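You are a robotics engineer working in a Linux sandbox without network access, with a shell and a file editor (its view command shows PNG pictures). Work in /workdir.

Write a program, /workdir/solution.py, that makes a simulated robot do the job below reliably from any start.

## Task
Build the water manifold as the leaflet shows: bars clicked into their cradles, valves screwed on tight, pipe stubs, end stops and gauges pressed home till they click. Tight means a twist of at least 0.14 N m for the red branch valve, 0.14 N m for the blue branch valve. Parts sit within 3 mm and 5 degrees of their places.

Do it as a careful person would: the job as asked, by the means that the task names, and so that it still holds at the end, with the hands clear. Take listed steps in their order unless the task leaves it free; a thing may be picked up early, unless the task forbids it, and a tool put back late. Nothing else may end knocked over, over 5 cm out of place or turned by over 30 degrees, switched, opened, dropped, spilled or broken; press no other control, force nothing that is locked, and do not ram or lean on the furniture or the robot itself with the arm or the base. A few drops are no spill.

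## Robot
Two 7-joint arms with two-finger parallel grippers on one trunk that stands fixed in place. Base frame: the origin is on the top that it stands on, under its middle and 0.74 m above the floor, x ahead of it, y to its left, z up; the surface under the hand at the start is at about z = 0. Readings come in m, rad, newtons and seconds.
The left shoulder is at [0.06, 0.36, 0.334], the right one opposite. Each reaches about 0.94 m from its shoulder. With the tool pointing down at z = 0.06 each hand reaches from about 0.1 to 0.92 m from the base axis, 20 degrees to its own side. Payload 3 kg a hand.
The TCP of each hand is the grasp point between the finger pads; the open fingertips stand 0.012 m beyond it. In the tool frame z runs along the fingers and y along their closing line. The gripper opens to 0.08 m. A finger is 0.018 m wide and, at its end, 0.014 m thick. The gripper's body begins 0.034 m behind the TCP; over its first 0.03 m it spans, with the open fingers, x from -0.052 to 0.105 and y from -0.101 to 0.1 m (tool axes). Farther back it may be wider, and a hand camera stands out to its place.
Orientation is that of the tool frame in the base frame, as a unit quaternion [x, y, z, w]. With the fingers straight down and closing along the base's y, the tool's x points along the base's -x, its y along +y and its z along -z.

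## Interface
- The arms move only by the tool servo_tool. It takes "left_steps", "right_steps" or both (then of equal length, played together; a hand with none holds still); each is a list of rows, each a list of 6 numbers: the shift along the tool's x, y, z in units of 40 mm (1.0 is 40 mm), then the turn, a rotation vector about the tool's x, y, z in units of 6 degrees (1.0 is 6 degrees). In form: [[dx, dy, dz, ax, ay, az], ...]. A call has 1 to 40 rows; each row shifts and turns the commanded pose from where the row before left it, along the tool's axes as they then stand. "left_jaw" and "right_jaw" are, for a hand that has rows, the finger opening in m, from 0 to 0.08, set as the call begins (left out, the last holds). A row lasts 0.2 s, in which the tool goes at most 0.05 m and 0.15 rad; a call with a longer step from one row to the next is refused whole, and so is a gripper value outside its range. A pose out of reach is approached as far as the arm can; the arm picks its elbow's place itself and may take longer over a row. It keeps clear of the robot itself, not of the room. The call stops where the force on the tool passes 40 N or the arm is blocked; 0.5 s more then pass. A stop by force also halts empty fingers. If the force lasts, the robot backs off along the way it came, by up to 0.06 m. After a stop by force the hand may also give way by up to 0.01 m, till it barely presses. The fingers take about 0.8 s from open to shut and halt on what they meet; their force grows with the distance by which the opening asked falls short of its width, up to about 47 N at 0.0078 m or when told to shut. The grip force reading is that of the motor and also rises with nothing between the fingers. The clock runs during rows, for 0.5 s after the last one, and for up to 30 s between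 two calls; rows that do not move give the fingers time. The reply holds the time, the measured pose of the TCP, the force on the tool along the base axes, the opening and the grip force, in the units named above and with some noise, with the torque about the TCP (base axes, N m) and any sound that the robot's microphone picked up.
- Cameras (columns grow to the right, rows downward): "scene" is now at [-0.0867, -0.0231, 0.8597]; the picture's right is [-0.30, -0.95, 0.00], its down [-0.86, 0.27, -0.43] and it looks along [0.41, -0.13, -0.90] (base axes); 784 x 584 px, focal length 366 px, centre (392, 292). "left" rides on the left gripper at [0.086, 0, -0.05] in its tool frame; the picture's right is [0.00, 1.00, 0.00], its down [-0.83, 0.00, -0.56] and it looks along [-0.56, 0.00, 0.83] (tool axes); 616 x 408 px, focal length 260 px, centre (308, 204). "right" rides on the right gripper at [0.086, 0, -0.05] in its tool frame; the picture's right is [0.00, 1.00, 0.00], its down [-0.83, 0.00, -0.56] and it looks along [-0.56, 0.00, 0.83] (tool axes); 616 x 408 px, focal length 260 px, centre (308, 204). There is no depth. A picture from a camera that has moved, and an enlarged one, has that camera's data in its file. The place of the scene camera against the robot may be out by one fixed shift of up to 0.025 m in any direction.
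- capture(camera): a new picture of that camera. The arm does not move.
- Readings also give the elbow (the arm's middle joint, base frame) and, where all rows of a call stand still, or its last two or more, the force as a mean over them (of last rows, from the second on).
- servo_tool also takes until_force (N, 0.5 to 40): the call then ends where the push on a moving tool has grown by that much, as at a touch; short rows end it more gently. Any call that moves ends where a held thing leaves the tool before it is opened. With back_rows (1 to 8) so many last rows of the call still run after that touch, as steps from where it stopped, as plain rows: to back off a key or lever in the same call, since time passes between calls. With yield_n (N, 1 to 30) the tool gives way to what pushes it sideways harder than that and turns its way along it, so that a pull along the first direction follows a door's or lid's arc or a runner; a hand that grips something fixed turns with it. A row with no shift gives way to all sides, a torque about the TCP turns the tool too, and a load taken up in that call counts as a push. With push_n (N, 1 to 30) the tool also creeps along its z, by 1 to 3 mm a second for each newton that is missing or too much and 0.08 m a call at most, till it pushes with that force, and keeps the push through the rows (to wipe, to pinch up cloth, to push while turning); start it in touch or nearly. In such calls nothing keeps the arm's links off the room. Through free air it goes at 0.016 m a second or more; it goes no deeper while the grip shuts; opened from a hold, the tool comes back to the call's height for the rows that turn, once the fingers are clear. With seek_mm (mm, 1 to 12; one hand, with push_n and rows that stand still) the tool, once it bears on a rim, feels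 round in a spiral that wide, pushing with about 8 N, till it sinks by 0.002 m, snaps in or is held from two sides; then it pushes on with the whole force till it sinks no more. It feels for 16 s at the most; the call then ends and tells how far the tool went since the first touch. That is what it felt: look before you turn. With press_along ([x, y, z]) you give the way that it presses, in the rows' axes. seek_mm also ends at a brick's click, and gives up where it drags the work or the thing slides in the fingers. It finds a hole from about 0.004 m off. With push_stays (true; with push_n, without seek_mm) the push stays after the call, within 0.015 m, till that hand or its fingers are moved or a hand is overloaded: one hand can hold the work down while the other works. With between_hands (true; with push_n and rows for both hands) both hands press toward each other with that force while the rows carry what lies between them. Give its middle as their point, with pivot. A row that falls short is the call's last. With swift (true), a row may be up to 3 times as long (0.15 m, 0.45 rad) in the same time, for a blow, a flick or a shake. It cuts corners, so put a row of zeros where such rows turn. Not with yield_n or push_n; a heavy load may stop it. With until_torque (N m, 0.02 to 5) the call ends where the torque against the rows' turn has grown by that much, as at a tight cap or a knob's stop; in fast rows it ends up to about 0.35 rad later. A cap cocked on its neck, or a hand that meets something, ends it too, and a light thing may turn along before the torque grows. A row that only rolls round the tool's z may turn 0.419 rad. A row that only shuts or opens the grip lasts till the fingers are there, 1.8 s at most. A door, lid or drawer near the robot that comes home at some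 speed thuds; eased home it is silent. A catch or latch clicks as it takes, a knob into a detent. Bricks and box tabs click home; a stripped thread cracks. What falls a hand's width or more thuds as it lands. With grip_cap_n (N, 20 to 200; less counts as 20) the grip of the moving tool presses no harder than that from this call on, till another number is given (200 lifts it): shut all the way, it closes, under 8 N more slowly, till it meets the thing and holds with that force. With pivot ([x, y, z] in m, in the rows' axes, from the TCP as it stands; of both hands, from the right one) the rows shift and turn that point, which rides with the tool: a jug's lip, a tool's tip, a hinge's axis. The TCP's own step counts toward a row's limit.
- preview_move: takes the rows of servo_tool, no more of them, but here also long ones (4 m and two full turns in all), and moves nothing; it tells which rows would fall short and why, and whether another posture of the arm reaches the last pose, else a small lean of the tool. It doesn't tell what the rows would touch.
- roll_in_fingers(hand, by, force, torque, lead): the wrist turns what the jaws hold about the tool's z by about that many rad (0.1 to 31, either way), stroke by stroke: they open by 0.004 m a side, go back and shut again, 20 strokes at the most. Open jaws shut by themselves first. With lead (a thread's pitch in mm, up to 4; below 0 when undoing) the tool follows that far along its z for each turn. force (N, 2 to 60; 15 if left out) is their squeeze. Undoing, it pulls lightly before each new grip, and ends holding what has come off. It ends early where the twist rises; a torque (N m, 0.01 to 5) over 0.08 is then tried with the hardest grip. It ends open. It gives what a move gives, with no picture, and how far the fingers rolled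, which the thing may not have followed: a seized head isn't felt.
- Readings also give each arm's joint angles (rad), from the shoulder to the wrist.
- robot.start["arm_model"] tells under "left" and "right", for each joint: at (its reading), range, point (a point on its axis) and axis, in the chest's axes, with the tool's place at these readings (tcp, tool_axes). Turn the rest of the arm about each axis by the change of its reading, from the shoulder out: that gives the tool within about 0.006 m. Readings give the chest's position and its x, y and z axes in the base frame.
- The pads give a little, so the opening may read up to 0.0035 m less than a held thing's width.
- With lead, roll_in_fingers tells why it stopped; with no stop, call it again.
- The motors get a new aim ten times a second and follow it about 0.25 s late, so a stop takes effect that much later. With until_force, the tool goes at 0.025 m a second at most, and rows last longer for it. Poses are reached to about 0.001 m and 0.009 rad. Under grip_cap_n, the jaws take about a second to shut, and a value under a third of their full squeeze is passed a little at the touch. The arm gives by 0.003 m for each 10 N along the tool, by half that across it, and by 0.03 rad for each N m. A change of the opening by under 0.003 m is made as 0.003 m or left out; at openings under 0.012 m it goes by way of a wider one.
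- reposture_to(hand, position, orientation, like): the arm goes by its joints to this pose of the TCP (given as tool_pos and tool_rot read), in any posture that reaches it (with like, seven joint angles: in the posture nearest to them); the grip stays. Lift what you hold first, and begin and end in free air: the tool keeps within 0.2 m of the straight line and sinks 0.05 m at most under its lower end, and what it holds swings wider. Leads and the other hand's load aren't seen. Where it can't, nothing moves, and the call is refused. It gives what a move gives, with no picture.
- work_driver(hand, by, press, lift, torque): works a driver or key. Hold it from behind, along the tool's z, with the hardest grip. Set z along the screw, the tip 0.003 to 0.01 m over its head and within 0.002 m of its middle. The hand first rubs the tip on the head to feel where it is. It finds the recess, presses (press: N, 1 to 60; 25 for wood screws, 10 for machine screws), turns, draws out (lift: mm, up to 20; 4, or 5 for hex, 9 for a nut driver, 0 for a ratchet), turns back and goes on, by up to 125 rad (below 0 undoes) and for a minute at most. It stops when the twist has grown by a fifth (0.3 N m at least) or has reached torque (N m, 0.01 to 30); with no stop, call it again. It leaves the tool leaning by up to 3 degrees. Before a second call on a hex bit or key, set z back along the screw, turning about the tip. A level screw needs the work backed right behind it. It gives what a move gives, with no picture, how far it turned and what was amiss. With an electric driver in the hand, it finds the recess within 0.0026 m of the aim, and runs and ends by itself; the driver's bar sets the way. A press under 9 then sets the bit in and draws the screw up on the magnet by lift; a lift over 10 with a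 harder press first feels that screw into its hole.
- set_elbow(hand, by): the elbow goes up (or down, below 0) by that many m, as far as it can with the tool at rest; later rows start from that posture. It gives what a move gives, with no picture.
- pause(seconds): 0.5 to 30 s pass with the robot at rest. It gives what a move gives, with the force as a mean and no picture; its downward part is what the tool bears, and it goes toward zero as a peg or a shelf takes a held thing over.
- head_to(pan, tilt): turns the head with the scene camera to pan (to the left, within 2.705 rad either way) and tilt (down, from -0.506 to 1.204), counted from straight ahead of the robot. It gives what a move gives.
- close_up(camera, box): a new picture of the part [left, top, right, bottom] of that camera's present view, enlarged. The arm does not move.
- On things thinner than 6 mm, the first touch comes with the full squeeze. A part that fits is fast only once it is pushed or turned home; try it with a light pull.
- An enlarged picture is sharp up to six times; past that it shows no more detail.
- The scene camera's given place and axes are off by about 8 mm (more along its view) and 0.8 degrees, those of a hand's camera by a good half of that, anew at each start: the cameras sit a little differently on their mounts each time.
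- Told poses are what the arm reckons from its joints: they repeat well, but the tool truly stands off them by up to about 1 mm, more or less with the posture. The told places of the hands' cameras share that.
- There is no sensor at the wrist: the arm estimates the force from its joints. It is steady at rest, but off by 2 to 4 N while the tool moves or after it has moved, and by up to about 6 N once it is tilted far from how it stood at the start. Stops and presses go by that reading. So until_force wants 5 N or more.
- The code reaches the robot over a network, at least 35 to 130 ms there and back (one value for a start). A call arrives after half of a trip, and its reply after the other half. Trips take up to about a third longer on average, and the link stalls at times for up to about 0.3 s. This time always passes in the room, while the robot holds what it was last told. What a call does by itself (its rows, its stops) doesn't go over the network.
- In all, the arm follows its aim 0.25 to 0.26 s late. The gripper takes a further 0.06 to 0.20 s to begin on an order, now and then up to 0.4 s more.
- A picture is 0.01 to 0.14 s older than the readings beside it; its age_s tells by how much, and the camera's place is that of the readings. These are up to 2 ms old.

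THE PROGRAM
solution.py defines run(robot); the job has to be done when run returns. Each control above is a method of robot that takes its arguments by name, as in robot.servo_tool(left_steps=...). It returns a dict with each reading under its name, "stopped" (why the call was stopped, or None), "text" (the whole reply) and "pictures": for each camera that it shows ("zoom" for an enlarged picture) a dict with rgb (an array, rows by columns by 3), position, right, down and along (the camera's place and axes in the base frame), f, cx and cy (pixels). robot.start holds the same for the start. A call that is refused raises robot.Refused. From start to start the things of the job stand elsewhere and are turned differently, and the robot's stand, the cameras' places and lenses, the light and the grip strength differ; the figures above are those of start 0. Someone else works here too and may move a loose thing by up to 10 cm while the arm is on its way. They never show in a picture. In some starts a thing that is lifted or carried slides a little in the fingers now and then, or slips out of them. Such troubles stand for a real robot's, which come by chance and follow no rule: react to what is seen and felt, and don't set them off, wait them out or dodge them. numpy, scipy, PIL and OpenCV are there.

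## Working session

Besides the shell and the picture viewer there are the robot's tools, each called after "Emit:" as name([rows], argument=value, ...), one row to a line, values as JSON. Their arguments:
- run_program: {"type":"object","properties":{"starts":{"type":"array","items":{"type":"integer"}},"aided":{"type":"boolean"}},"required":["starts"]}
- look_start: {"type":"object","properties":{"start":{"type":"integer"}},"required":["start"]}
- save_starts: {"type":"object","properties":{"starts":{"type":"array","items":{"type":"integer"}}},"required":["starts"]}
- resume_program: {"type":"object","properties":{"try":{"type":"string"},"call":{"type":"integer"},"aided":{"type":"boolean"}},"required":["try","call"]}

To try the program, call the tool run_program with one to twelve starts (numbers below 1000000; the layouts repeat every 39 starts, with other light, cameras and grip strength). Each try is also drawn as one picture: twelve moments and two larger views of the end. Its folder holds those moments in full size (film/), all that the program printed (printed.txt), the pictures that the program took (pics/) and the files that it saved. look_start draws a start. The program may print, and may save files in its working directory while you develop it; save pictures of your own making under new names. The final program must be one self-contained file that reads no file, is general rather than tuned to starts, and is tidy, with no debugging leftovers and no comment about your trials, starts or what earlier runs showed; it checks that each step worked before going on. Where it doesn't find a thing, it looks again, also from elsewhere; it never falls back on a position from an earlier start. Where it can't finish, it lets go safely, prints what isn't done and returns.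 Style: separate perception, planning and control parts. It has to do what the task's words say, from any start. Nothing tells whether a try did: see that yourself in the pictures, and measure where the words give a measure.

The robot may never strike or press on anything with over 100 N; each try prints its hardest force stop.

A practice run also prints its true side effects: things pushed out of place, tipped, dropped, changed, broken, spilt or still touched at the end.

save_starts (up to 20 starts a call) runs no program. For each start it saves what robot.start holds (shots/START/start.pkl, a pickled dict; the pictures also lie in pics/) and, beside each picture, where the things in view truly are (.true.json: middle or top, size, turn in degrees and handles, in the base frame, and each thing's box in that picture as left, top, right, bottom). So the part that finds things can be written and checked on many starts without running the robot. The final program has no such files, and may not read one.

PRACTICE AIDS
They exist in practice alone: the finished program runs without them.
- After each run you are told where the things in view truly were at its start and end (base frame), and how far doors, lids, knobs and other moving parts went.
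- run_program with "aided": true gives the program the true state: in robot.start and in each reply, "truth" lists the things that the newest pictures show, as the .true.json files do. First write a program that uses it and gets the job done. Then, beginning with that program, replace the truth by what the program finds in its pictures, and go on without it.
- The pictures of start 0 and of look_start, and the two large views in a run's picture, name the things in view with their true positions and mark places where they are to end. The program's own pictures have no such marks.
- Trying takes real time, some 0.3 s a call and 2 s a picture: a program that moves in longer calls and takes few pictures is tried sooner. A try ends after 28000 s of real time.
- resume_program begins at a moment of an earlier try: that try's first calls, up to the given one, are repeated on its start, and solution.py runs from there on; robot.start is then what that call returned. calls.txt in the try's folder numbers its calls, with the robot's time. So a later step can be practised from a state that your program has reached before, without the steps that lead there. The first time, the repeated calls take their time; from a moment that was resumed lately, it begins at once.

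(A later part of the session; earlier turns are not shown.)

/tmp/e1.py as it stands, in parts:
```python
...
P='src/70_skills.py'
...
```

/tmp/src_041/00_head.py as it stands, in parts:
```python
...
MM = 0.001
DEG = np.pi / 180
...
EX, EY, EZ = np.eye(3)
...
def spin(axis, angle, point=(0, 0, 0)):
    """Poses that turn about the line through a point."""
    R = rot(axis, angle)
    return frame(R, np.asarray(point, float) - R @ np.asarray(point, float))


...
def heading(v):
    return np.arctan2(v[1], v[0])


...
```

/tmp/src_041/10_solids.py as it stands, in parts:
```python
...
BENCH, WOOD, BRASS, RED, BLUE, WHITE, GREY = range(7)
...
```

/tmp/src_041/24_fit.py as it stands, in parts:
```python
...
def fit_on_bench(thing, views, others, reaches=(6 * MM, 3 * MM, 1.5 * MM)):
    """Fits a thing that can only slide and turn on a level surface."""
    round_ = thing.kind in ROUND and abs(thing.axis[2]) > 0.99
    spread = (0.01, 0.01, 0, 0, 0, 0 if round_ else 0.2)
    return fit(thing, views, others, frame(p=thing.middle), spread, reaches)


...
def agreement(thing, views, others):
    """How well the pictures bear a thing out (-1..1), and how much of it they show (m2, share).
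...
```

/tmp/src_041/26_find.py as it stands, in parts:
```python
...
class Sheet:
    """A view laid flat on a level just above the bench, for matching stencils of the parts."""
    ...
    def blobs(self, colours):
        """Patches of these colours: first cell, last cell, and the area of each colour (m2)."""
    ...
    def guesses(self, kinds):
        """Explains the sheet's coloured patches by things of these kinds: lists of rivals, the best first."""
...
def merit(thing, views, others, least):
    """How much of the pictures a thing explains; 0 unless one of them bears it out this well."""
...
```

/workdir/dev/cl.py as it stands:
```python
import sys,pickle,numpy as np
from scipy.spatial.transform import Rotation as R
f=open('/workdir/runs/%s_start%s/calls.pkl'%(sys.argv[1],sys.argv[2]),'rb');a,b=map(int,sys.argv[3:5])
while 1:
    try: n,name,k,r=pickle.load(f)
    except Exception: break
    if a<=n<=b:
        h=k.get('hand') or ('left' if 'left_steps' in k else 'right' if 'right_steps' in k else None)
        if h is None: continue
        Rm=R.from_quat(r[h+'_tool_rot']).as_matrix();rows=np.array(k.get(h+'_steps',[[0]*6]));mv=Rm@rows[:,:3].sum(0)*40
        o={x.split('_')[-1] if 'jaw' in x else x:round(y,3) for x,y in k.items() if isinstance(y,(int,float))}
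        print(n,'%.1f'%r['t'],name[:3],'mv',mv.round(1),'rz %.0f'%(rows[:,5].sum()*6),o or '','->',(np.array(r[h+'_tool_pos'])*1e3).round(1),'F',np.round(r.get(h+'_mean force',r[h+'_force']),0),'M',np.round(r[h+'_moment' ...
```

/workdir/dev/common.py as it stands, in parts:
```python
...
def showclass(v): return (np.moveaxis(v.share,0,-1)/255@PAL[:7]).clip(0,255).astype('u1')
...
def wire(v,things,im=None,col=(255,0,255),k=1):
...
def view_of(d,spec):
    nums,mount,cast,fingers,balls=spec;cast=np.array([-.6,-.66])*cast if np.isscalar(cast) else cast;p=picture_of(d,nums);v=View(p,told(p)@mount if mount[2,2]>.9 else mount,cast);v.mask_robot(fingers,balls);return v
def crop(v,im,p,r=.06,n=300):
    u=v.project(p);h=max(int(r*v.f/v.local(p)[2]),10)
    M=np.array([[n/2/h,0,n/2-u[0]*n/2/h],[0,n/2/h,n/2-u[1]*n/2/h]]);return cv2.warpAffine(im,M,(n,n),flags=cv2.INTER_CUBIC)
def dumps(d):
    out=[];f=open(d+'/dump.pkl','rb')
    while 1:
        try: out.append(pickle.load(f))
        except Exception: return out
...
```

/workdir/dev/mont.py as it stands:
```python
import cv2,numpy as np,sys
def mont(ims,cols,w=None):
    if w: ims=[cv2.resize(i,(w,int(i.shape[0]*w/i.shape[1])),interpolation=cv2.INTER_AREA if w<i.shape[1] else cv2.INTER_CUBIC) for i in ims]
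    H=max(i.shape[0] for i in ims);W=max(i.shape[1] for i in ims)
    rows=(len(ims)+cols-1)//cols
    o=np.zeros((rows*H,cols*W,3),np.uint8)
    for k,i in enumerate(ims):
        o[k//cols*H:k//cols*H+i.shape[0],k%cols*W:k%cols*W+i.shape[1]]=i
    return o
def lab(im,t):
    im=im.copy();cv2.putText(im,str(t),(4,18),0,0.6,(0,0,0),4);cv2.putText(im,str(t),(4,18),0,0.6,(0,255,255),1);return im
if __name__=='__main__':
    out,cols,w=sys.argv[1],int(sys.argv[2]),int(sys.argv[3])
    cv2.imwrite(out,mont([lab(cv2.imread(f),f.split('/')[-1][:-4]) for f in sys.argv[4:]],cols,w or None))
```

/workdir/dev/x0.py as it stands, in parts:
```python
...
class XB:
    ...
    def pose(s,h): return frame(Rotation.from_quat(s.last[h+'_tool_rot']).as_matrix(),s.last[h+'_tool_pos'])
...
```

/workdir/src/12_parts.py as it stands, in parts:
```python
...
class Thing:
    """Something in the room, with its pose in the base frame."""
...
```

View /workdir/runs/043_start43/o0409_stray.jpg

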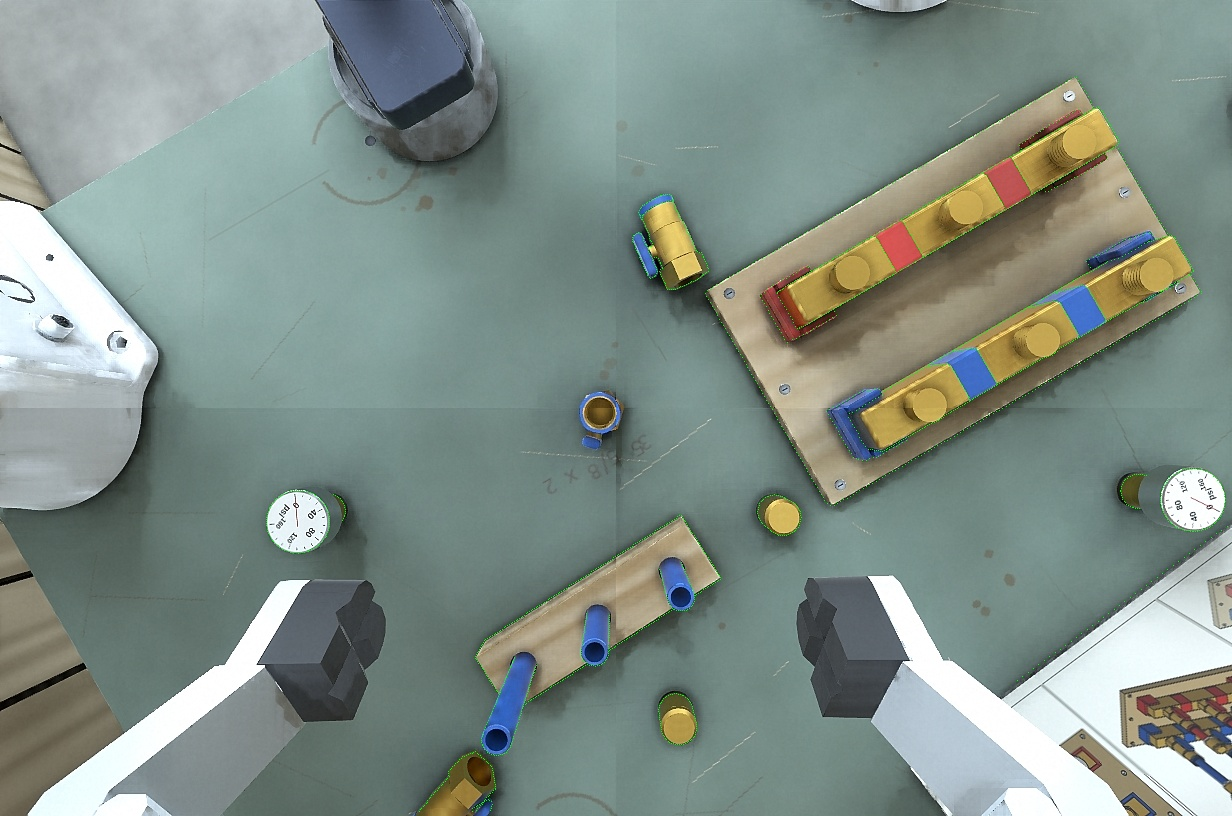

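```bash
cd /workdir && python3 dev/cl.py 043 43 582 588; cat src/26_find.py
```

```text
582 891.6 ser mv [0. 0. 0.] rz 0 {'jaw': 0.0} -> [185.5  89.7  14.4] F [-1. -1. -0.] M [ 0.04 -0.17 -0.1 ] w36.9  
583 893.4 ser mv [-0.  -0.1 70. ] rz 0  -> [185.3  88.6  84. ] F [-1. -1. -0.] M [ 0.12 -0.06 -0.1 ] w36.9  
584 895.8 rep mv [0. 0. 0.] rz 0  -> [438.3 -80.6 159.7] F [-1.  0. -1.] M [ 0.09 -0.15 -0.03] w36.9  
585 898.0 rep mv [0. 0. 0.] rz 0  -> [ 519.4 -314.9  250.7] F [-1. -1. -1.] M [ 0.08 -0.18 -0.06] w0.0 thud STOP
586 900.0 rep mv [0. 0. 0.] rz 0  -> [ 556.3 -304.6  280. ] F [ 0.  0. -0.] M [ 0.03  0.06 -0.1 ] w0.0 thud 
587 901.8 ser mv [0. 0. 0.] rz 0 {'jaw': 0.08} -> [ 556.2 -304.7  279.8] F [ 0.  0. -0.] M [ 0.05  0.05 -0.1 ] w80.2  


# ======================================================================================
# Perception: finding things
# ======================================================================================

# By how much a new guess must outdo what was seen before.
TRUST = {"end stop": 1.4}


class Sheet:
    """A view laid flat on a level just above the bench, for matching stencils of the parts."""
    CELL, LEVEL, PAD = 2 * MM, 0.02, 130

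    def __init__(self, view, area, known, see_through=False):
        self.eye, self.origin = view.eye, np.asarray(area[0]) - self.PAD * self.CELL
        x, y = np.meshgrid(*(np.arange(a, b, self.CELL) for a, b in zip(*area)))
        points = np.stack([x, y, np.full_like(x, self.LEVEL)], -1)
        share = view.sample(view.project(points)) * (view.shows(points) & view.steep(points))[..., None]
        self.share = np.pad(share, ((self.PAD, self.PAD), (self.PAD, self.PAD), (0, 0)))
        for thing in known:
            self.blank(thing, see_through and thing.kind != "leaflet")

    def cells(self, points):
        """Where points appear on the sheet."""
        ray = points - self.eye
        on_level = self.eye + ray * (self.LEVEL - self.eye[2]) / np.minimum(ray[..., 2:], -0.01)
        return (on_level[..., :2] - self.origin) / self.CELL

    def blank(self, thing, own_colours=False):
        """Wipes a thing off the sheet, or only the colours that it may show itself."""
        shown = {WOOD: [], BRASS: [BRASS, WHITE], RED: [RED, BRASS], BLUE: [BLUE, WHITE]} if own_colours else {}
        for solid in thing.shape.solids:
            ring = cv2.convexHull(self.cells(carry(thing.pose, solid.corners)).round().astype(np.int32))
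            mask = np.zeros(self.share.shape[:2], np.uint8)
            cv2.fillConvexPoly(mask, ring, 1)
            cv2.polylines(mask, [ring], True, 1, 2)
            self.share[mask > 0] *= ~np.isin(range(7), shown.get(solid.colour, range(7)))

    def stencil(self, shape, pose, colours):
        """Weights for each colour, with a rim that should not show it, and the corner cell."""
        corners = [carry(pose, s.corners) for s in shape.solids]
        cells = [self.cells(c) for c in corners]
        low = np.concatenate(cells).min(0).astype(int) - 4
        size = np.concatenate(cells).max(0).astype(int) + 5 - low
        label = np.zeros(size[::-1] * 2, np.uint8)
        for k in np.argsort([-np.linalg.norm(c.mean(0) - self.eye) for c in corners]):
            ring = cv2.convexHull((cells[k] - low + 0.25).astype(np.float32) * 2)
            cv2.fillConvexPoly(label, (ring * 16).astype(np.int32), int(shape.colours[k]), shift=4)
        rim = cv2.dilate(label, np.ones((11, 11))).astype(bool) & ~cv2.dilate(label, np.ones((3, 3))).astype(bool)
        weights = np.stack([TELLING[c] * (label == c) - 0.6 / len(colours) * rim for c in colours], -1)
        return cv2.resize(weights.astype(np.float32), size.tolist(), interpolation=cv2.INTER_AREA), low

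    def matches(self, kind, colour, rests, low, high):
        """For each way of resting, the best place with the middle between two cells: (gain, thing, rest)."""
        shape = shape_of(kind, colour)
        colours = [c for c in set(shape.colours) if TELLING[c] > 0]
        middle = (low + high) // 2
        place = self.origin + middle * self.CELL
        x0, y0 = np.maximum(low - self.PAD, 0)
        evidence = (self.share[y0:high[1] + self.PAD, x0:high[0] + self.PAD] @ LIKENESS[colours].T).clip(-1, 1)
        found = []
        for rest in rests:
            best = (0.0, None, rest)
            for yaw in rest.yaws:
                pose = shift(*place) @ spin(EZ, yaw) @ rest.pose
                weights, corner = self.stencil(shape, pose, colours)
                x, y = corner + low - middle - (x0, y0)
                width, height = weights.shape[1::-1] + high - low
                window = evidence[max(y, 0):y + height, max(x, 0):x + width]
                if window.shape[:2] == (height, width):
                    _, score, _, at = cv2.minMaxLoc(cv2.matchTemplate(window, weights, cv2.TM_CCORR))
                    gain = score - 0.35 * np.abs(weights).sum()
                    if gain > best[0]:
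                        best = (gain, Thing(kind, colour, shift(*(at + low - middle) * self.CELL) @ pose), rest)
            if best[1]:
                found.append(best)
        return found

    def blobs(self, colours):
        """Patches of these colours: first cell, last cell, and the area of each colour (m2)."""
        mask = (self.share[..., colours].sum(-1) > 0.5).astype(np.uint8)
        mask = cv2.morphologyEx(mask, cv2.MORPH_CLOSE, np.ones((3, 3)))
        count, labels, stats, _ = cv2.connectedComponentsWithStats(cv2.morphologyEx(mask, cv2.MORPH_OPEN, np.ones((3, 3))))
        for k in range(1, count):
            x, y, w, h, cells = stats[k]
            if cells >= 40:
                inside = cv2.dilate((labels[y - 3:y + h + 3, x - 3:x + w + 3] == k).astype(np.uint8), np.ones((7, 7)))
                areas = self.share[y - 3:y + h + 3, x - 3:x + w + 3][inside > 0].sum(0) * self.CELL ** 2
                yield np.array([x, y]), np.array([x + w, y + h]), areas

    def guesses(self, kinds):
        """Explains the sheet's coloured patches by things of these kinds: lists of rivals, the best first."""
        colours = list({c for kind in kinds for c in shape_of(*kind).colours if c < GREY})
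        found, tried = [], set()
        for _ in range(5):
            for low, high, areas in [b for b in self.blobs(colours) if (*b[0], *b[1]) not in tried]:
                matches = sorted((m for kind, colour in kinds if could_be(kind, colour, areas)
                                  for m in self.matches(kind, colour, rest_poses(kind), low, high)), key=lambda m: -m[0])
                if not matches:
                    tried.add((*low, *high))
                    continue
                rivals = []
                for gain, thing, rest in matches[:4]:
                    if (high - low).max() * self.CELL > 2 * thing.shape.radius + 0.04:
                        cell = ((thing.middle[:2] - self.origin) / self.CELL).astype(int)
                        closer = self.matches(thing.kind, thing.colour, [rest], cell - 8, cell + 8)
                        thing = closer[0][1] if closer else thing
                    rivals += [thing] * int(gain > 0.55 * matches[0][0])
                found.append(rivals)
                self.blank(rivals[0])
        return found


def could_be(kind, colour, areas):
    """Whether a patch holds enough of the colours that a kind of thing must show (mm2)."""
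    needs = {"board": {WOOD: 15000}, "rack": {WOOD: 2000}, "bar": {BRASS: 2000, colour: 300},
             "valve": {BRASS: 250, colour: 50}, "end stop": {BRASS: 200}, "gauge": {}}.get(kind, {colour: 400})
    if kind == "gauge" and areas[WHITE] < 300 * MM ** 2:
        needs = {BRASS: 200}
    return all(areas[c] > a * MM ** 2 for c, a in needs.items())


def overlap(a, b):
    """Whether two things would take up the same room; a stub may stand in a rack."""
    if np.linalg.norm(a.middle - b.middle) > a.shape.radius + b.shape.radius:
        return False
    if "rack" in (a.kind, b.kind) and (a.racked or b.racked):
        return False
    points = np.r_[a.shape.points, a.shape.cores]
    return b.shape.distance(carry(inverse(b.pose) @ a.pose, points)).min() < -4.5 * MM


def merit(thing, views, others, least):
    """How much of the pictures a thing explains; 0 unless one of them bears it out this well."""
    ratings = [agreement(thing, [view], others) for view in views]
    if max(score * (shown > 0.3) for score, _, shown in ratings) < least:
        return 0.0
    if min(score * (shown > 0.7) for score, _, shown in ratings) < -0.5:
        return 0.0
    odd = thing.axis[2] < -0.5 or (thing.kind in ROUND and thing.axis[2] < 0.9)
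    rolled = thing.kind == "valve" and abs(thing.pose[2, 0]) > 0.3
    gains = [(score - 0.2) * size / ((view.eye - thing.middle) ** 2).sum() for view, (score, size, _) in zip(views, ratings)]
    return (0.8 if odd else 0.9 if rolled else 1.0) * sum(gains)


def choose(rated, known):
    """The best of some rated things that have room beside each other and the known ones."""
    found = []
    for gain, thing in sorted(rated, key=lambda r: -r[0]):
        if gain > 0 and not any(overlap(thing, o) for o in known + found):
            found.append(thing)
    return found


class Glimpse:
    """The part of a view round an end stop, in cells of a millimetre."""
    # What brass, any other colour but the bench's, and dark brass count in a cell, and what the cell costs, where it
    # should show: the ring, brass that mirrors the lit room, the bore, brass that mirrors the bench, and nothing.
    WORTH = np.array([(-0.3, 1.6, 0, -0.5), (2.1, 0.7, -1.2, -1), (1, 0.7, 1.5, -1.2), (1.5, 0.7, 0.8, -1), (-0.5, 0, 0, 0)],
                     np.float32)
    SLACK = 4

    def __init__(self, view, middle, others):
        across, axes = np.arange(-25, 26) * MM, turn_onto(EZ, middle - view.eye)[:3, :2]
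        points = middle + np.stack(np.meshgrid(across, across), -1) @ axes.T
        pixels = view.project(points).astype(np.float32)
        share, level = view.sample(pixels), cv2.remap(view.rgb[..., 0].astype(np.float32), pixels, None, cv2.INTER_LINEAR)
        brass = share[..., BRASS]
        depth, owner, _, colour = (a.reshape(brass.shape) for a in view.trace(pixels.reshape(-1, 2), others))
        bright = np.percentile(level[brass >= min(brass.max(), 0.8)], 80) + 1
        coloured = np.where(owner < 0, 1 - brass - share[..., BENCH], 0.25 * (1 - brass))
        self.cells = np.stack([brass, coloured, brass * soft((0.62 - level / bright) / 0.2), 1 + 0 * brass], -1)
        self.cells[(depth < np.linalg.norm(middle - view.eye)) | (colour == BRASS) | ~view.shows(points)] = 0
        self.eye, self.rays = view.eye, view.rays(pixels[self.SLACK:-self.SLACK, self.SLACK:-self.SLACK])

    def likelihood(self, pose):
        """How well an end stop near a pose explains the cells."""
        shape, eye, rays = shape_of("end stop", BRASS), carry(inverse(pose), self.eye), self.rays.reshape(-1, 3) @ pose[:3, :3]
        depths = shape.hit(eye, rays)
        on = np.isfinite(depths.min(1))
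        rays, depths, part = rays[on], depths[on], np.full(len(on), 4)
        planes, points = shape.planes[depths.argmin(1)], eye + rays * depths.min(1)[:, None]
        normals = planes[np.arange(len(rays)), ((planes[..., :3] * points[:, None]).sum(-1) + planes[..., 3]).argmax(1), :3]
        mirrors_room = (rays - 2 * (normals * rays).sum(1)[:, None] * normals) @ pose[2, :3] > 0
        part[on] = np.where(depths.argmin(1) % 2, np.where(mirrors_room, 1, 3), depths.argmin(1))
        worth = self.WORTH[part].reshape(*self.rays.shape[:2], 4)
        return cv2.matchTemplate(self.cells.astype(np.float32), worth, cv2.TM_CCORR).max()


def check_end_stop(stop, views, others, is_new):
    """Finds out which way up an end stop is, which its outline hardly tells; gives whether it looks like one at all."""
    clear = [view for view in views if view.true_to_colour(stop) and agreement(stop, [view], others)[2] > 0.6]
    clear = sorted(clear, key=lambda view: -unit(view.eye - stop.middle)[2])[:3]
    if not clear:
        return True
    glimpses = [Glimpse(view, stop.middle, without(others, stop)) for view in clear]
    place = shift(*stop.middle[:2], stop.points[:, 2].min())

    def rating(pose):
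        favour = 10 * (pose[2, 2] > 0.9) + (3 if is_new else 25) * (pose is stop.pose)
        return np.mean([glimpse.likelihood(pose) for glimpse in glimpses]) + favour
    poses = [stop.pose] + [place @ spin(EZ, yaw) @ rest.pose for rest in rest_poses("end stop") for yaw in rest.yaws]
    score, best = max(((rating(pose), pose) for pose in poses), key=lambda r: r[0])
    if best is not stop.pose:
        stop.pose = best
        fit_on_bench(stop, clear, others)
    return score > 200 or not is_new


def check_bar(bar, views, others):
    """Finds out which way up a bar is; only its studs tell, where they stand out from its body."""
    body, stud = Shape(bar.shape.solids[:-3]), Shape(bar.shape.solids[-2:-1])
    beside = without(others, bar) + [Thing(bar.kind, bar.colour, bar.pose, body)]

    def gain(pose):
        studs = [Thing(bar.kind, bar.colour, pose @ shift(k * STUD_PITCH), stud) for k in (-1, 0, 1)]
        return sum((score - 0.1) * size for score, size, _ in (agreement(s, views, beside) for s in studs))
    rolled = bar.pose @ spin(EX, np.array([1, 2, 3]) * np.pi / 2, BAR_TOP / 2 * EZ)
    best = max(rolled[rolled[:, 2, 2] > -0.5], key=gain)
    if gain(best) > gain(bar.pose) + 30 * MM ** 2:
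        bar.pose = best
        fit_on_bench(bar, views, others)


def discover(views, kinds, known, area, former=()):
    """The things of some kinds (with their colours) beside the known ones; former ones may stay."""
    rated = []
    for thing in former:
        fit_on_bench(thing, views, known + list(former))
        rated.append((TRUST.get(thing.kind, 1.08) * merit(thing, views, known + list(former), 0.25), thing))
    for view in views:
        guesses = Sheet(view, area, known).guesses(kinds)
        for thing in itertools.chain(*guesses):
            others = known + [rivals[0] for rivals in guesses if not overlap(rivals[0], thing)]
            support = fit_on_bench(thing, [view], others)
            if support > (0.5 if thing.kind == "gauge" and thing.axis[2] > -0.9 else 0.25) and within(thing.middle, area, 0.01):
                rated.append((merit(thing, views, others, 0.55), thing))
    found = choose(rated, known)
    found = [t for k, t in enumerate(found) if t in former or merit(t, views, known + found[:k], 0.4) > 0]
    for bar in [t for t in found if t.kind == "bar"]:
        check_bar(bar, views, known + found)
    return [t for t in found if t.kind != "end stop" or check_end_stop(t, views, known + found, t not in former)]


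def find_board(view, known):
    """The board in a view, told from other wood by its cradles; None if it isn't there."""
    for board in discover([view], [("board", WOOD)], known, ((0.05, -0.6), (0.6, 0.6))):
        score, _, shown = agreement(Thing("board", WOOD, board.pose, Shape(board.shape.solids[1:])), [view], known)
        if score > 0.5 and shown > 0.45:
            return board
    return None


def find_stray(kind, colour, views, known, area):
    """A part that has fallen onto other things, and may lie at any height and slope; None if there is none."""
    def fitness(thing):
        score, size, _ = agreement(thing, views, known)
        return (score - 0.2) * size
    starts, rated = [], []
    for view in views:
        for guess in itertools.chain(*Sheet(view, area, known, see_through=True).guesses([(kind, colour)])):
            ray = (view.eye - guess.middle) / (view.eye - guess.middle)[2]
            raised_guesses = [Thing(kind, colour, shift(*height * ray) @ guess.pose) for height in np.arange(0, 0.1, 0.012)]
            starts.append(max(((fitness(t), t) for t in raised_guesses), key=lambda r: r[0]))
    for _, start in sorted(starts, key=lambda r: -r[0])[:6]:
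        across = unit(np.cross(start.pose[:3, 0] if kind == "bar" else start.axis, EZ) + 1e-6 * EX)
        for slope in np.array([0, 1, -1]) * (10 if kind == "bar" else 35) * DEG:
            thing = Thing(kind, colour, spin(across, slope, start.middle) @ start.pose)
            support = fit_freely(thing, views, known)
            if support > 0.3 and thing.points[:, 2].min() > -4 * MM:
                rated.append((support * merit(thing, views, known, 0.5), thing))
    return next(iter(choose(rated, known)), None)


def at_rest(kind, pose, floor):
    """The pose in which a thing comes to rest on a level floor, let go just above it."""
    def tilt(rest):
        up = rest.pose[2, :3]
        return np.arccos(np.clip(up @ pose[2, :3], -1, 1)) if kind not in ROUND else abs(np.arccos(up[2]) - np.arccos(pose[2, 2].clip(-1, 1)))
    shape, rest = shape_of(kind, RED), min(rest_poses(kind), key=tilt)
    middle = carry(pose, shape.middle)
    along = np.argmin(np.abs(rest.pose[2, :3])) if abs(rest.pose[2, 2]) > 0.9 else 2
    yaw = heading(pose[:3, along]) - heading(rest.pose[:3, along])
    return shift(*middle[:2], floor) @ spin(EZ, yaw) @ rest.pose


def holes_of(rack):
    return [rack.pose @ shift(x, 0, RACK_FLOOR) for x in RACK_HOLES]


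def stub_in(hole, things):
    return next((t for t in things if t.racked and np.linalg.norm(t.pose[:3, 3] - hole[:3, 3]) < 25 * MM), None)


def fit_lean(stub, hole, views, others):
    """Fits a stub that leans in a rack's hole."""
    pivot = carry(hole, (RACK_TOP - RACK_FLOOR) / 2 * EZ)
    stub.pose = shift(*pivot) @ turn_onto(EZ, stub.axis) @ shift(*-pivot) @ hole
    fit(stub, views, others, frame(p=pivot), (0, 0, 0, 0.08, 0.08, 0))


def find_leaning(kind, colour, views, known):
    """A stub that has fallen back into a rack, and leans there; None if there is none."""
    rated = []
    for hole in [hole for rack in known if rack.kind == "rack" for hole in holes_of(rack) if not stub_in(hole, known)]:
        rivals = [Thing(kind, colour, hole @ spin(flat(way), lean * DEG, (RACK_TOP - RACK_FLOOR) / 2 * EZ))
                  for lean in (4, 8, 12) for way in ALL_ROUND]
        stub = max(rivals, key=lambda rival: agreement(rival, views, known)[0])
        fit_lean(stub, hole, views, known)
        rated.append((merit(stub, views, known, 0.4), stub))
    return next(iter(choose(rated, known)), None)


def stubs_in(rack, views, known, former):
    """The stubs in a rack's holes, new ones taken for short; former ones stay unless the pictures deny them."""
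    views, found = [view for view in views if view.true_to_colour(rack)], []
    for hole in holes_of(rack):
        same = stub_in(hole, former)
        others = known + without(former, same)
        if same:
            if same.axis[2] < np.cos(2 * DEG) and views:
                fit_lean(same, hole, views, others)
            else:
                same.pose = hole
            score, _, shown = agreement(Thing("short stub", same.colour, same.pose), views, others)
            if score > -0.3 or shown < 0.4:
                found.append(same)
                continue
        rivals = [Thing("short stub", colour, hole) for colour in ROWS if views]
        found += choose([(merit(stub, views, others, 0.4), stub) for stub in rivals], known)
    return found


def told_by_length(stubs, colour, views, known):
    """The racked stubs of one colour, the long one being that whose upper end the pictures bear out best."""
    def gain(stub):
        usable = [view for view in views if view.true_to_colour(stub)]
        score, size, _ = agreement(Thing("long stub", colour, stub.pose, upper_end), usable, known + short)
        return (score - 0.5) * size + 150 * MM ** 2 * (stub.kind == "long stub")
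    upper_end = Shape([rod(colour, 8, *np.array(list(LENGTHS.values())) / MM)], 3 * MM)
    short = [Thing("short stub", stub.colour, stub.pose) for stub in stubs]
    stubs = [stub for stub in stubs if stub.colour == colour]
    left, tallest = PARTS - Counter((t.kind, t.colour) for t in known), max(stubs, key=gain, default=None)
    has_long = stubs and left["long stub", colour] and (gain(tallest) > 0 or len(stubs) > left["short stub", colour])
    kinds = ["long stub" if has_long and stub is tallest else "short stub" for stub in stubs]
    return [stub if stub.kind == kind else Thing(kind, colour, stub.pose) for stub, kind in zip(stubs, kinds)]


def find_leaflet(views, board):
    """The leaflet behind the board: the pose in which its card's rim parts pale from coloured."""
    corners = shape_of("leaflet", WHITE).solids[0].corners[[0, 2, 3, 1]]
    share = np.linspace(0.02, 0.98, 16)[:, None, None]
    rim = corners + share * (np.roll(corners, -1, 0) - corners)
    inward = unit(np.roll(corners, -2, 0) - np.roll(corners, -1, 0))
    best = np.array([board.pose[0, 3] + 0.24, board.pose[1, 3], 0.0])
    for step, counts in ((0.016, (9, 13, 8)), (0.006, (3, 3, 3)), (0.003, (3, 3, 3))):
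        tries = best + step * np.array(list(itertools.product(*(range(-n, n + 1) for n in counts)))) * (1, 1, 3)
        poses = frame(rot(EZ, tries[:, 2]), tries * (1, 1, 0))
        inner, outer = (carry(poses, (rim + side * step * inward).reshape(-1, 3)) for side in (1, -1))
        score = np.zeros(len(tries))
        for view in views:
            pale = [view.sample(view.project(p)) @ np.array([0, 0, 0, 0, 0, 1, 0.7]) for p in (inner, outer)]
            score += ((pale[0] - pale[1]) * (view.shows(inner) & view.shows(outer))).sum(1)
        best = tries[score.argmax()]
    return Thing("leaflet", WHITE, poses[score.argmax()]) if score.max() > 8 else None
```

```bash
cd /workdir && cat src/30_scene.py; cat dev/common.py
```

```text
# ======================================================================================
# Perception: what is known of the room
# ======================================================================================

class Camera:
    """A hand camera, with what has been learnt of its pose on the tool and of its colours."""

    def __init__(self, picture, tool):
        axes = Rotation.from_matrix(np.transpose([picture["right"], picture["down"], picture["along"]]))
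        self.on_tool, self.cast = inverse(tool) @ frame(axes.as_matrix(), picture["position"]), np.zeros(2)

    def view(self, shot):
        view = View(shot.picture, shot.tool @ self.on_tool, self.cast)
        fingers = hand_shape(round(shot.opening / MM)).solids[:4]
        view.mask_robot([carry(shot.tool, finger.corners) for finger in fingers], shot.balls)
        return view

    def calibrate(self, far, near, board):
        """Learns from fine shots of the bench and near shots of the board; gives the views of the former."""
        self.cast = colour_cast(map(self.view, far), board.middle)
        self.on_tool = fit_to_fingers([shot.picture for shot in far], np.mean([shot.opening for shot in far]), self.on_tool)
        views = [self.view(shot) for shot in far + near]
        self.on_tool = fit_to_board(views, board, self.on_tool)
        return views[:len(far)]

    def overhead(self, place, yaws):
        """Tool poses that hold the camera at a place, looking straight down."""
        return frame(rot(EZ, yaws) @ np.diag([1.0, -1.0, -1.0]), place) @ inverse(self.on_tool)


@dataclass
class Shot:
    """A picture, with the pose and the opening of its hand, and the balls that cover the arms."""
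    picture: dict
    tool: np.ndarray
    opening: float
    balls: np.ndarray


class Scene:
    """The things in the room: fixed ones, loose ones, and those mounted on the board."""

    def __init__(self, feet):
        self.fixed = [Thing("mast", ANY, np.eye(4))] + [Thing("arm foot", ANY, frame(p=foot)) for foot in feet]
        self.unseen = [Thing(kind, ANY, np.eye(4)) for kind in ("clutter", "back of the bench")]
        self.board, self.loose, self.mounted = None, [], []
        self.bench = np.array([(-0.06, -0.42), (0.8, 0.42)])

    @property
    def things(self):
        return self.fixed + self.mounted + self.loose

    def set_board(self, board):
        self.board = board
        self.fixed.append(board)
        self.bench = board.pose[:2, 3] + np.array([(-0.375, -0.675), (0.515, 0.675)])

    def area(self, middle, reach):
        """The part of the bench round a place, or all of it."""
        return self.bench if middle is None else np.clip(middle[:2] + np.array([[-reach], [reach]]), *self.bench)

    def update(self, views, middle=None, reach=0.0, held=()):
        """Brings the loose things, or those round one place, up to date with new pictures."""
        def known():
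            return self.things + list(held)

        def in_sight(thing):
            usable = [view for view in views if view.true_to_colour(thing)]
            return within(thing.middle, self.area(middle, reach)) and agreement(thing, usable, known())[2] > 0.4
        stubs = [t for t in self.loose if t.racked]
        former = [t for t in self.loose if not t.racked and in_sight(t)]
        self.loose = [t for t in self.loose if t not in former + stubs]
        area = self.area(middle, reach + 0.12)
        self.loose += discover(views, [("rack", WOOD)], known() + stubs, area, [t for t in former if t.kind == "rack"])
        stubs = [stub for rack in self.loose if rack.kind == "rack" for stub in stubs_in(rack, views, known(), stubs)]
        former = [t for t in former if t.kind != "rack"]
        self.loose += [stub for colour in ROWS for stub in told_by_length(stubs, colour, views, known() + former)]
        self.loose += discover(views, list(PARTS), known(), area, former)

    def confirm(self, thing, views):
        """Fits one loose thing to new pictures, and tells whether they bear it out."""
        support = fit_on_bench(thing, views, self.things)
        if support > 0.35 and not any(view.true_to_colour(thing) for view in views):
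            return True
        return merit(thing, views, self.things, 0.25) > 0

    def add_strays(self, views, middle=None, reach=0.0):
        """Seeks the missing parts on top of the other things."""
        for kind, colour in self.missing():
            stray = kind in LENGTHS and find_leaning(kind, colour, views, self.things)
            stray = stray or find_stray(kind, colour, views, self.things, self.area(middle, reach))
            self.loose += [stray] if stray else []

    def missing(self):
        return PARTS - Counter((t.kind, t.colour) for t in self.things)

    def on_board(self, thing):
        return self.board.shape.distance(carry(inverse(self.board.pose), [(*thing.middle[:2], BOARD_TOP / 2)]))[0] < 0
import sys,glob,json,pickle,time,os
sys.path.insert(0,'/workdir/dev')
from mont import mont,lab
for _f in sorted(glob.glob('/workdir/src/*.py')): exec(compile(open(_f).read(),_f,'exec'))
def loadpic(f):
    f=f.rsplit('.',1)[0] if f.endswith(('.png','.json')) else f
    d=json.load(open(f+'.json'))
    d={k:(np.array(v) if isinstance(v,list) else v) for k,v in d.items()}
    d['rgb']=np.ascontiguousarray(cv2.imread(f+'.png')[...,::-1]);return d
PAL=np.array([[60,90,60],[110,150,190],[0,220,255],[0,0,255],[255,60,0],[255,255,255],[110,110,110],[255,0,255]],float)
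def showclass(v): return (np.moveaxis(v.share,0,-1)/255@PAL[:7]).clip(0,255).astype('u1')
def overlay(v,things,im=None,others=None,col=(0,255,0),k=1):
    im=np.ascontiguousarray(v.rgb[...,::-1]) if im is None else im
    if k!=1 and im.shape[1]==v.size[0]: im=cv2.resize(im,None,fx=k,fy=k,interpolation=cv2.INTER_CUBIC)
    for t in things:
        P,n,i=outline(v,t,others or things,count=900)
        for u in (v.project(P)+.5)*k-.5: im[int(round(u[1])),int(round(u[0]))]=col
    return im
def wire(v,things,im=None,col=(255,0,255),k=1):
    im=np.ascontiguousarray(v.rgb[...,::-1]) if im is None else im
    if k!=1 and im.shape[1]==v.size[0]: im=cv2.resize(im,None,fx=k,fy=k,interpolation=cv2.INTER_CUBIC)
    for t in things:
        for s in t.shape.solids:
            c=carry(t.pose,s.corners)
            if v.local(c)[:,2].min()<0.005: continue
            u=cv2.convexHull(((v.project(c)+.5)*k-.5).astype('f4'))
            cv2.polylines(im,[(u*16).astype('i4')],True,col,1,cv2.LINE_AA,4)
    return im
def load_survey(d):
    D=pickle.load(open(d+'/survey.pkl','rb'))
    shots={h:[[Shot(dict(p,rgb=cv2.imdecode(p['rgb'],1)),o,b) for p,o,b in l] for l in D['shots'][h]] for h in HANDS}
    cams={}
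    for h in HANDS:
        c=Camera.__new__(Camera);c.on_tool=D['on_tool'][h];c.mount=np.eye(4);c.cast=0.;cams[h]=c
    return D,shots,cams
def truth_of(s):
    out=[]
    for f in glob.glob('/workdir/shots/%d/pics/*.true.json'%(s%39)):
        for t in json.load(open(f))['things']:
            if not any(u['name']==t['name'] and np.linalg.norm(np.subtract(u['centre'],t['centre']))<0.005 for u in out): out.append(t)
    return out
def kind_of(name):
    w=name.split();return {'bar':'bar','valve':'valve','stub':w[0]+' stub','stop':'end stop','gauge':'gauge','holder':'rack'}.get(w[-1])
def draw(things,k=500):
    im=np.zeros((int(.95*k),int(1.9*k),3),'u1');f=lambda p:np.c_[(0.95-p[:,1])*k,(0.82-p[:,0])*k]
    for t in things:
        for s in t.shape.solids:
            cv2.polylines(im,[(cv2.convexHull(f(carry(t.pose,s.corners)).astype('f4'))*16).astype('i4')],True,PAL[s.colour].tolist(),1,cv2.LINE_AA,4)
    return im
def load_scene(f,s):
    start=pickle.load(open('/workdir/shots/%d/start.pkl'%(s%39),'rb'));arms={h:Arm(start,h) for h in HANDS}
    sc=Scene([a.foot for a in arms.values()]);sc.unseen=[]
    for t in [Thing(*t) for t in pickle.load(open(f,'rb'))]:
        if t.kind=='board': sc.set_board(t)
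        elif t.kind=='leaflet': sc.fixed.append(t)
        elif t.kind not in('mast','arm foot'): sc.loose.append(t)
    return arms,sc
np.set_printoptions(precision=3,suppress=True,linewidth=200)
def picture_of(d,nums):
    fs=sorted(glob.glob(d+'/pics/*.png'),key=lambda f:int(f.split('/')[-1].split('_')[0]))[3:];ps=[loadpic(fs[n]) for n in nums]
    if len(ps)==4: return {**ps[0],'rgb':np.vstack([np.hstack([ps[0]['rgb'],ps[1]['rgb']]),np.hstack([ps[2]['rgb'],ps[3]['rgb']])])}
    return ps[0]
def told(p): return frame(Rotation.from_matrix(np.transpose([p['right'],p['down'],p['along']])).as_matrix(),p['position'])
def calls(d):
    out=[];f=open(d+'/calls.pkl','rb')
    while 1:
        try: out.append(pickle.load(f))
        except Exception: return out
def view_of(d,spec):
    nums,mount,cast,fingers,balls=spec;cast=np.array([-.6,-.66])*cast if np.isscalar(cast) else cast;p=picture_of(d,nums);v=View(p,told(p)@mount if mount[2,2]>.9 else mount,cast);v.mask_robot(fingers,balls);return v
def crop(v,im,p,r=.06,n=300):
    u=v.project(p);h=max(int(r*v.f/v.local(p)[2]),10)
    M=np.array([[n/2/h,0,n/2-u[0]*n/2/h],[0,n/2/h,n/2-u[1]*n/2/h]]);return cv2.warpAffine(im,M,(n,n),flags=cv2.INTER_CUBIC)
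def dumps(d):
    out=[];f=open(d+'/dump.pkl','rb')
    while 1:
        try: out.append(pickle.load(f))
        except Exception: return out
PARKED=PARKS[0]
def mid_scene(things,s):
    """A scene from dumped things; those at their places count as mounted."""
    pickle.dump(things,open('/tmp/_s%d.pkl'%os.getpid(),'wb'));arms,sc=load_scene('/tmp/_s%d.pkl'%os.getpid(),s);places=leaflet_steps(sc.board)
    for p in places:
        t=next((t for t in sc.loose if t.kind==p.part.kind and np.allclose(t.pose,p.part.pose,atol=1e-6)),None)
        if t: sc.loose.remove(t);sc.mounted.append(p.part);p.done=True
    return arms,sc,places
```

```bash
cd /workdir && cat > dev/t_miss.py <<'EOF'
from common import *
d='runs/%s_start%s'%tuple(sys.argv[1:3]);N=int(sys.argv[3]);P=np.array(eval(sys.argv[4]))*MM;kind=sys.argv[5];col={'r':RED,'b':BLUE,'w':WHITE,'y':BRASS}[sys.argv[6]]
for tag,n,specs,things,extra in dumps(d):
    if n==N and tag=='update':
        views=[view_of(d,s) for s in specs];things=[Thing(*t) for t in things];ims=[]
        known=[t for t in things if np.linalg.norm(t.middle-P)>.02]
        for v in views:
            ims+=[crop(v,np.ascontiguousarray(v.rgb[...,::-1]),P,.05),crop(v,showclass(v),P,.05)]
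            area=np.array([P[:2]-.1,P[:2]+.1]);S=Sheet(v,area,known)
            print('view',v.eye,[ (l,h,(a*1e6).round()) for l,h,a in S.blobs([BRASS,RED,BLUE,WHITE])])
            for riv in S.guesses([(kind,col)]):
                for t in riv:
                    s=fit_on_bench(t,[v],known);print('  ',t,t.middle*1000,t.axis,'sup %.2f'%s,'merit',merit(t,views,known,.55),[np.round(agreement(t,[w],known),4).tolist() for w in views])
        cv2.imwrite('v/miss.png',np.vstack([np.hstack(ims[0::2]),np.hstack(ims[1::2])]))
EOF
python3 dev/t_miss.py 043 43 409 "(267,-10,29)" valve b
```

```text
view [0.267 0.004 0.38 ] [(array([172, 171], dtype=int32), array([189, 188], dtype=int32), array([902.,  82., 366.,   0., 261.,  35., 111.], dtype=float32))]
   blue valve [266.712 -10.425  29.125] [0. 0. 1.] sup 0.76 merit 0.0 [[0.3977, 0.0009, 1.0], [0.3945, 0.0018, 1.0], [0.2299, 0.0015, 1.0]]
view [0.308 0.113 0.381] [(array([169, 168], dtype=int32), array([188, 190], dtype=int32), array([1224.,   64.,  684.,    0.,  327.,   38.,  119.], dtype=float32))]
   blue valve [266.528 -10.287  29.125] [0. 0. 1.] sup 0.70 merit 0.0 [[0.3609, 0.0009, 1.0], [0.3569, 0.0018, 1.0], [0.1887, 0.0015, 1.0]]
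view [ 0.307 -0.107  0.38 ] [(array([170, 174], dtype=int32), array([188, 194], dtype=int32), array([1037.,   70.,  453.,    0.,  319.,   50.,  115.], dtype=float32))]
```

View /workdir/v/miss.png

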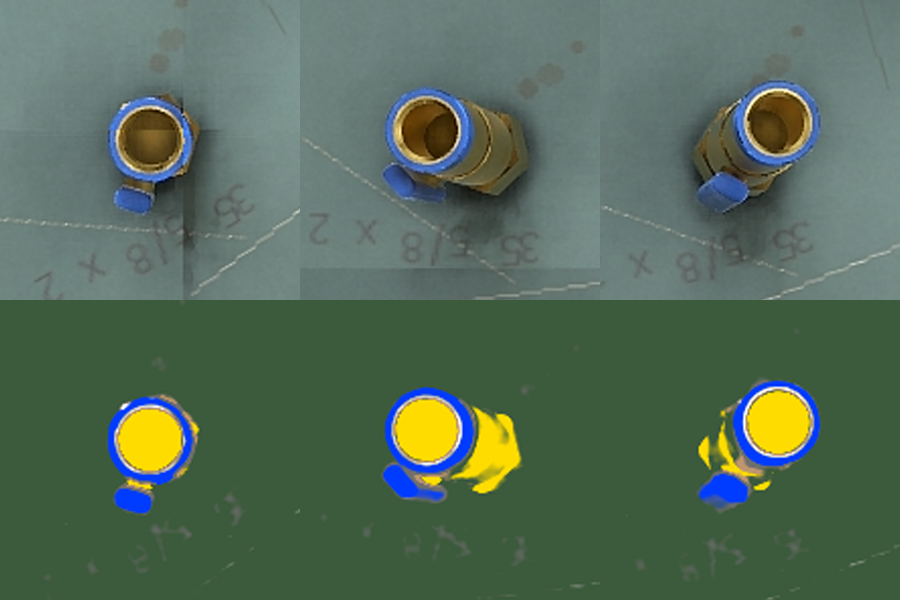

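```bash
cd /workdir && cat > /tmp/t1.py <<'EOF'
import sys;sys.path.insert(0,'/workdir/dev')
from common import *
d='runs/043_start43';P=np.array((267,-10,29))*MM
for tag,n,specs,things,extra in dumps(d):
    if n==409 and tag=='update':
        views=[view_of(d,s) for s in specs];things=[Thing(*t) for t in things];known=things
        v=views[0];area=np.array([P[:2]-.1,P[:2]+.1])
        t=Sheet(v,area,known).guesses([('valve',BLUE)])[0][0];fit_on_bench(t,[v],known)
        print(heading(t.pose[:3,0])/DEG)
        ims=[crop(w,wire(w,[t]),P,.04) for w in views]
        for yaw in range(0,360,15):
            u=Thing('valve',BLUE,t.pose@spin(EZ,yaw*DEG));print(yaw,[round(agreement(u,[w],known)[0],2) for w in views])
        fit_on_bench(t,views,known);print(heading(t.pose[:3,0])/DEG,t.middle,[round(agreement(t,[w],known)[0],2) for w in views])
        cv2.imwrite('v/miss.png',np.vstack([np.hstack(ims),np.hstack([crop(w,wire(w,[t]),P,.04) for w in views])]))
EOF
python3 /tmp/t1.py
```

```text
-48.78979065584302
0 [np.float64(0.4), np.float64(0.39), np.float64(0.23)]
15 [np.float64(0.22), np.float64(0.27), np.float64(0.07)]
30 [np.float64(0.04), np.float64(0.14), np.float64(-0.1)]
45 [np.float64(0.03), np.float64(0.11), np.float64(-0.17)]
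60 [np.float64(0.05), np.float64(0.06), np.float64(-0.15)]
75 [np.float64(0.06), np.float64(0.05), np.float64(-0.17)]
90 [np.float64(0.02), np.float64(0.04), np.float64(-0.21)]
105 [np.float64(0.03), np.float64(0.04), np.float64(-0.19)]
120 [np.float64(0.05), np.float64(0.05), np.float64(-0.14)]
135 [np.float64(0.02), np.float64(0.03), np.float64(-0.1)]
150 [np.float64(0.03), np.float64(0.04), np.float64(-0.08)]
165 [np.float64(0.02), np.float64(0.05), np.float64(-0.06)]
180 [np.float64(0.02), np.float64(0.07), np.float64(-0.06)]
195 [np.float64(0.03), np.float64(0.05), np.float64(-0.11)]
210 [np.float64(-0.01), np.float64(0.03), np.float64(-0.16)]
225 [np.float64(0.02), np.float64(0.04), np.float64(-0.19)]
240 [np.float64(0.04), np.float64(0.04), np.float64(-0.19)]
255 [np.float64(0.02), np.float64(0.08), np.float64(-0.17)]
270 [np.float64(-0.01), np.float64(0.17), np.float64(-0.16)]
285 [np.float64(0.02), np.float64(0.22), np.float64(-0.16)]
300 [np.float64(0.03), np.float64(0.25), np.float64(-0.16)]
315 [np.float64(0.02), np.float64(0.22), np.float64(-0.16)]
330 [np.float64(-0.0), np.float64(0.19), np.float64(-0.18)]
345 [np.float64(0.19), np.float64(0.26), np.float64(0.05)]
-47.62772739809394 [ 0.267 -0.01   0.029] [np.float64(0.41), np.float64(0.38), np.float64(0.22)]
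```

View /workdir/v/miss.png

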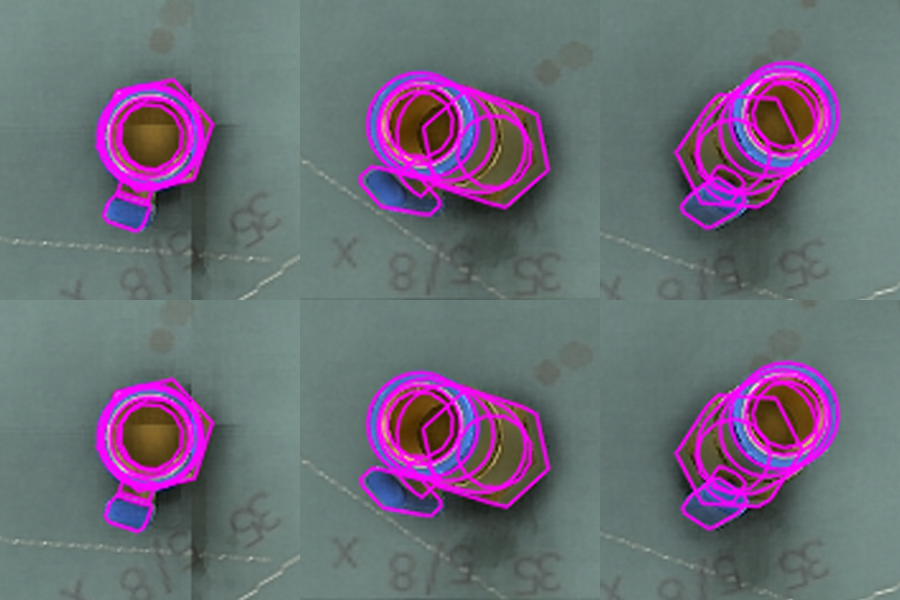

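```bash
cd /workdir && grep -a -H "UNCONFIRMED\|gone \[(.*valve" runs/04[0-3]_start*/log.txt | cut -c1-230 | head -50
```

```text
runs/041_start54/log.txt:1657.8 #1208   update new [('red valve', [499.2, -602.4, 14.0], np.float64(0.0))] gone [('red valve', [499.0, -602.8, 14.2])]
runs/041_start59/log.txt: 580.9 #431   UNCONFIRMED blue valve [543.6, -585.7, 14.0]
runs/041_start62/log.txt: 863.7 #631   update new [('blue valve', [387.2, -713.6, 14.0], np.float64(0.0))] gone [('blue valve', [326.2, -715.2, 14.0])]
runs/041_start63/log.txt: 892.5 #638   update new [('end stop', [290.5, -555.5, 12.5], np.float64(1.0))] gone [('blue valve', [296.6, -640.2, 14.0])]
runs/041_start67/log.txt: 404.8 #290   UNCONFIRMED blue valve [558.9, -523.4, 14.0]
runs/042_start62/log.txt: 432.5 #312   update new [('end stop', [300.9, -426.9, 12.4], np.float64(0.0))] gone [('blue valve', [295.0, -426.5, 29.1])]
runs/043_start42/log.txt:1166.8 #830   update new [('blue valve', [183.3, -785.1, 14.0], np.float64(0.0))] gone [('end stop', [249.8, -698.3, 12.5]), ('blue valve', [183.7, -785.6, 14.2])]
runs/043_start43/log.txt: 508.6 #329   update new [] gone [('blue valve', [311.0, -93.3, 14.0])]
runs/043_start43/log.txt: 919.3 #610   update new [('blue short stub', [387.2, -139.3, 40.0], np.float64(1.0)), ('blue long stub', [384.4, -79.4, 55.0], np.float64(1.0))] gone [('blue valve', [263.3, -10.2, 29.1]), ('blue long stu
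runs/043_start56/log.txt:1850.1 #1310   update new [('red valve', [339.3, -716.3, 29.1], np.float64(1.0))] gone [('red valve', [339.2, -720.3, 29.1])]
runs/043_start59/log.txt: 197.6 #146   UNCONFIRMED blue bar [214.1, -581.1, 20.0]
runs/043_start59/log.txt:1699.3 #1292   update new [('red valve', [223.9, 111.7, 14.0], np.float64(0.0))] gone [('red valve', [291.5, 132.1, 14.0])]
```

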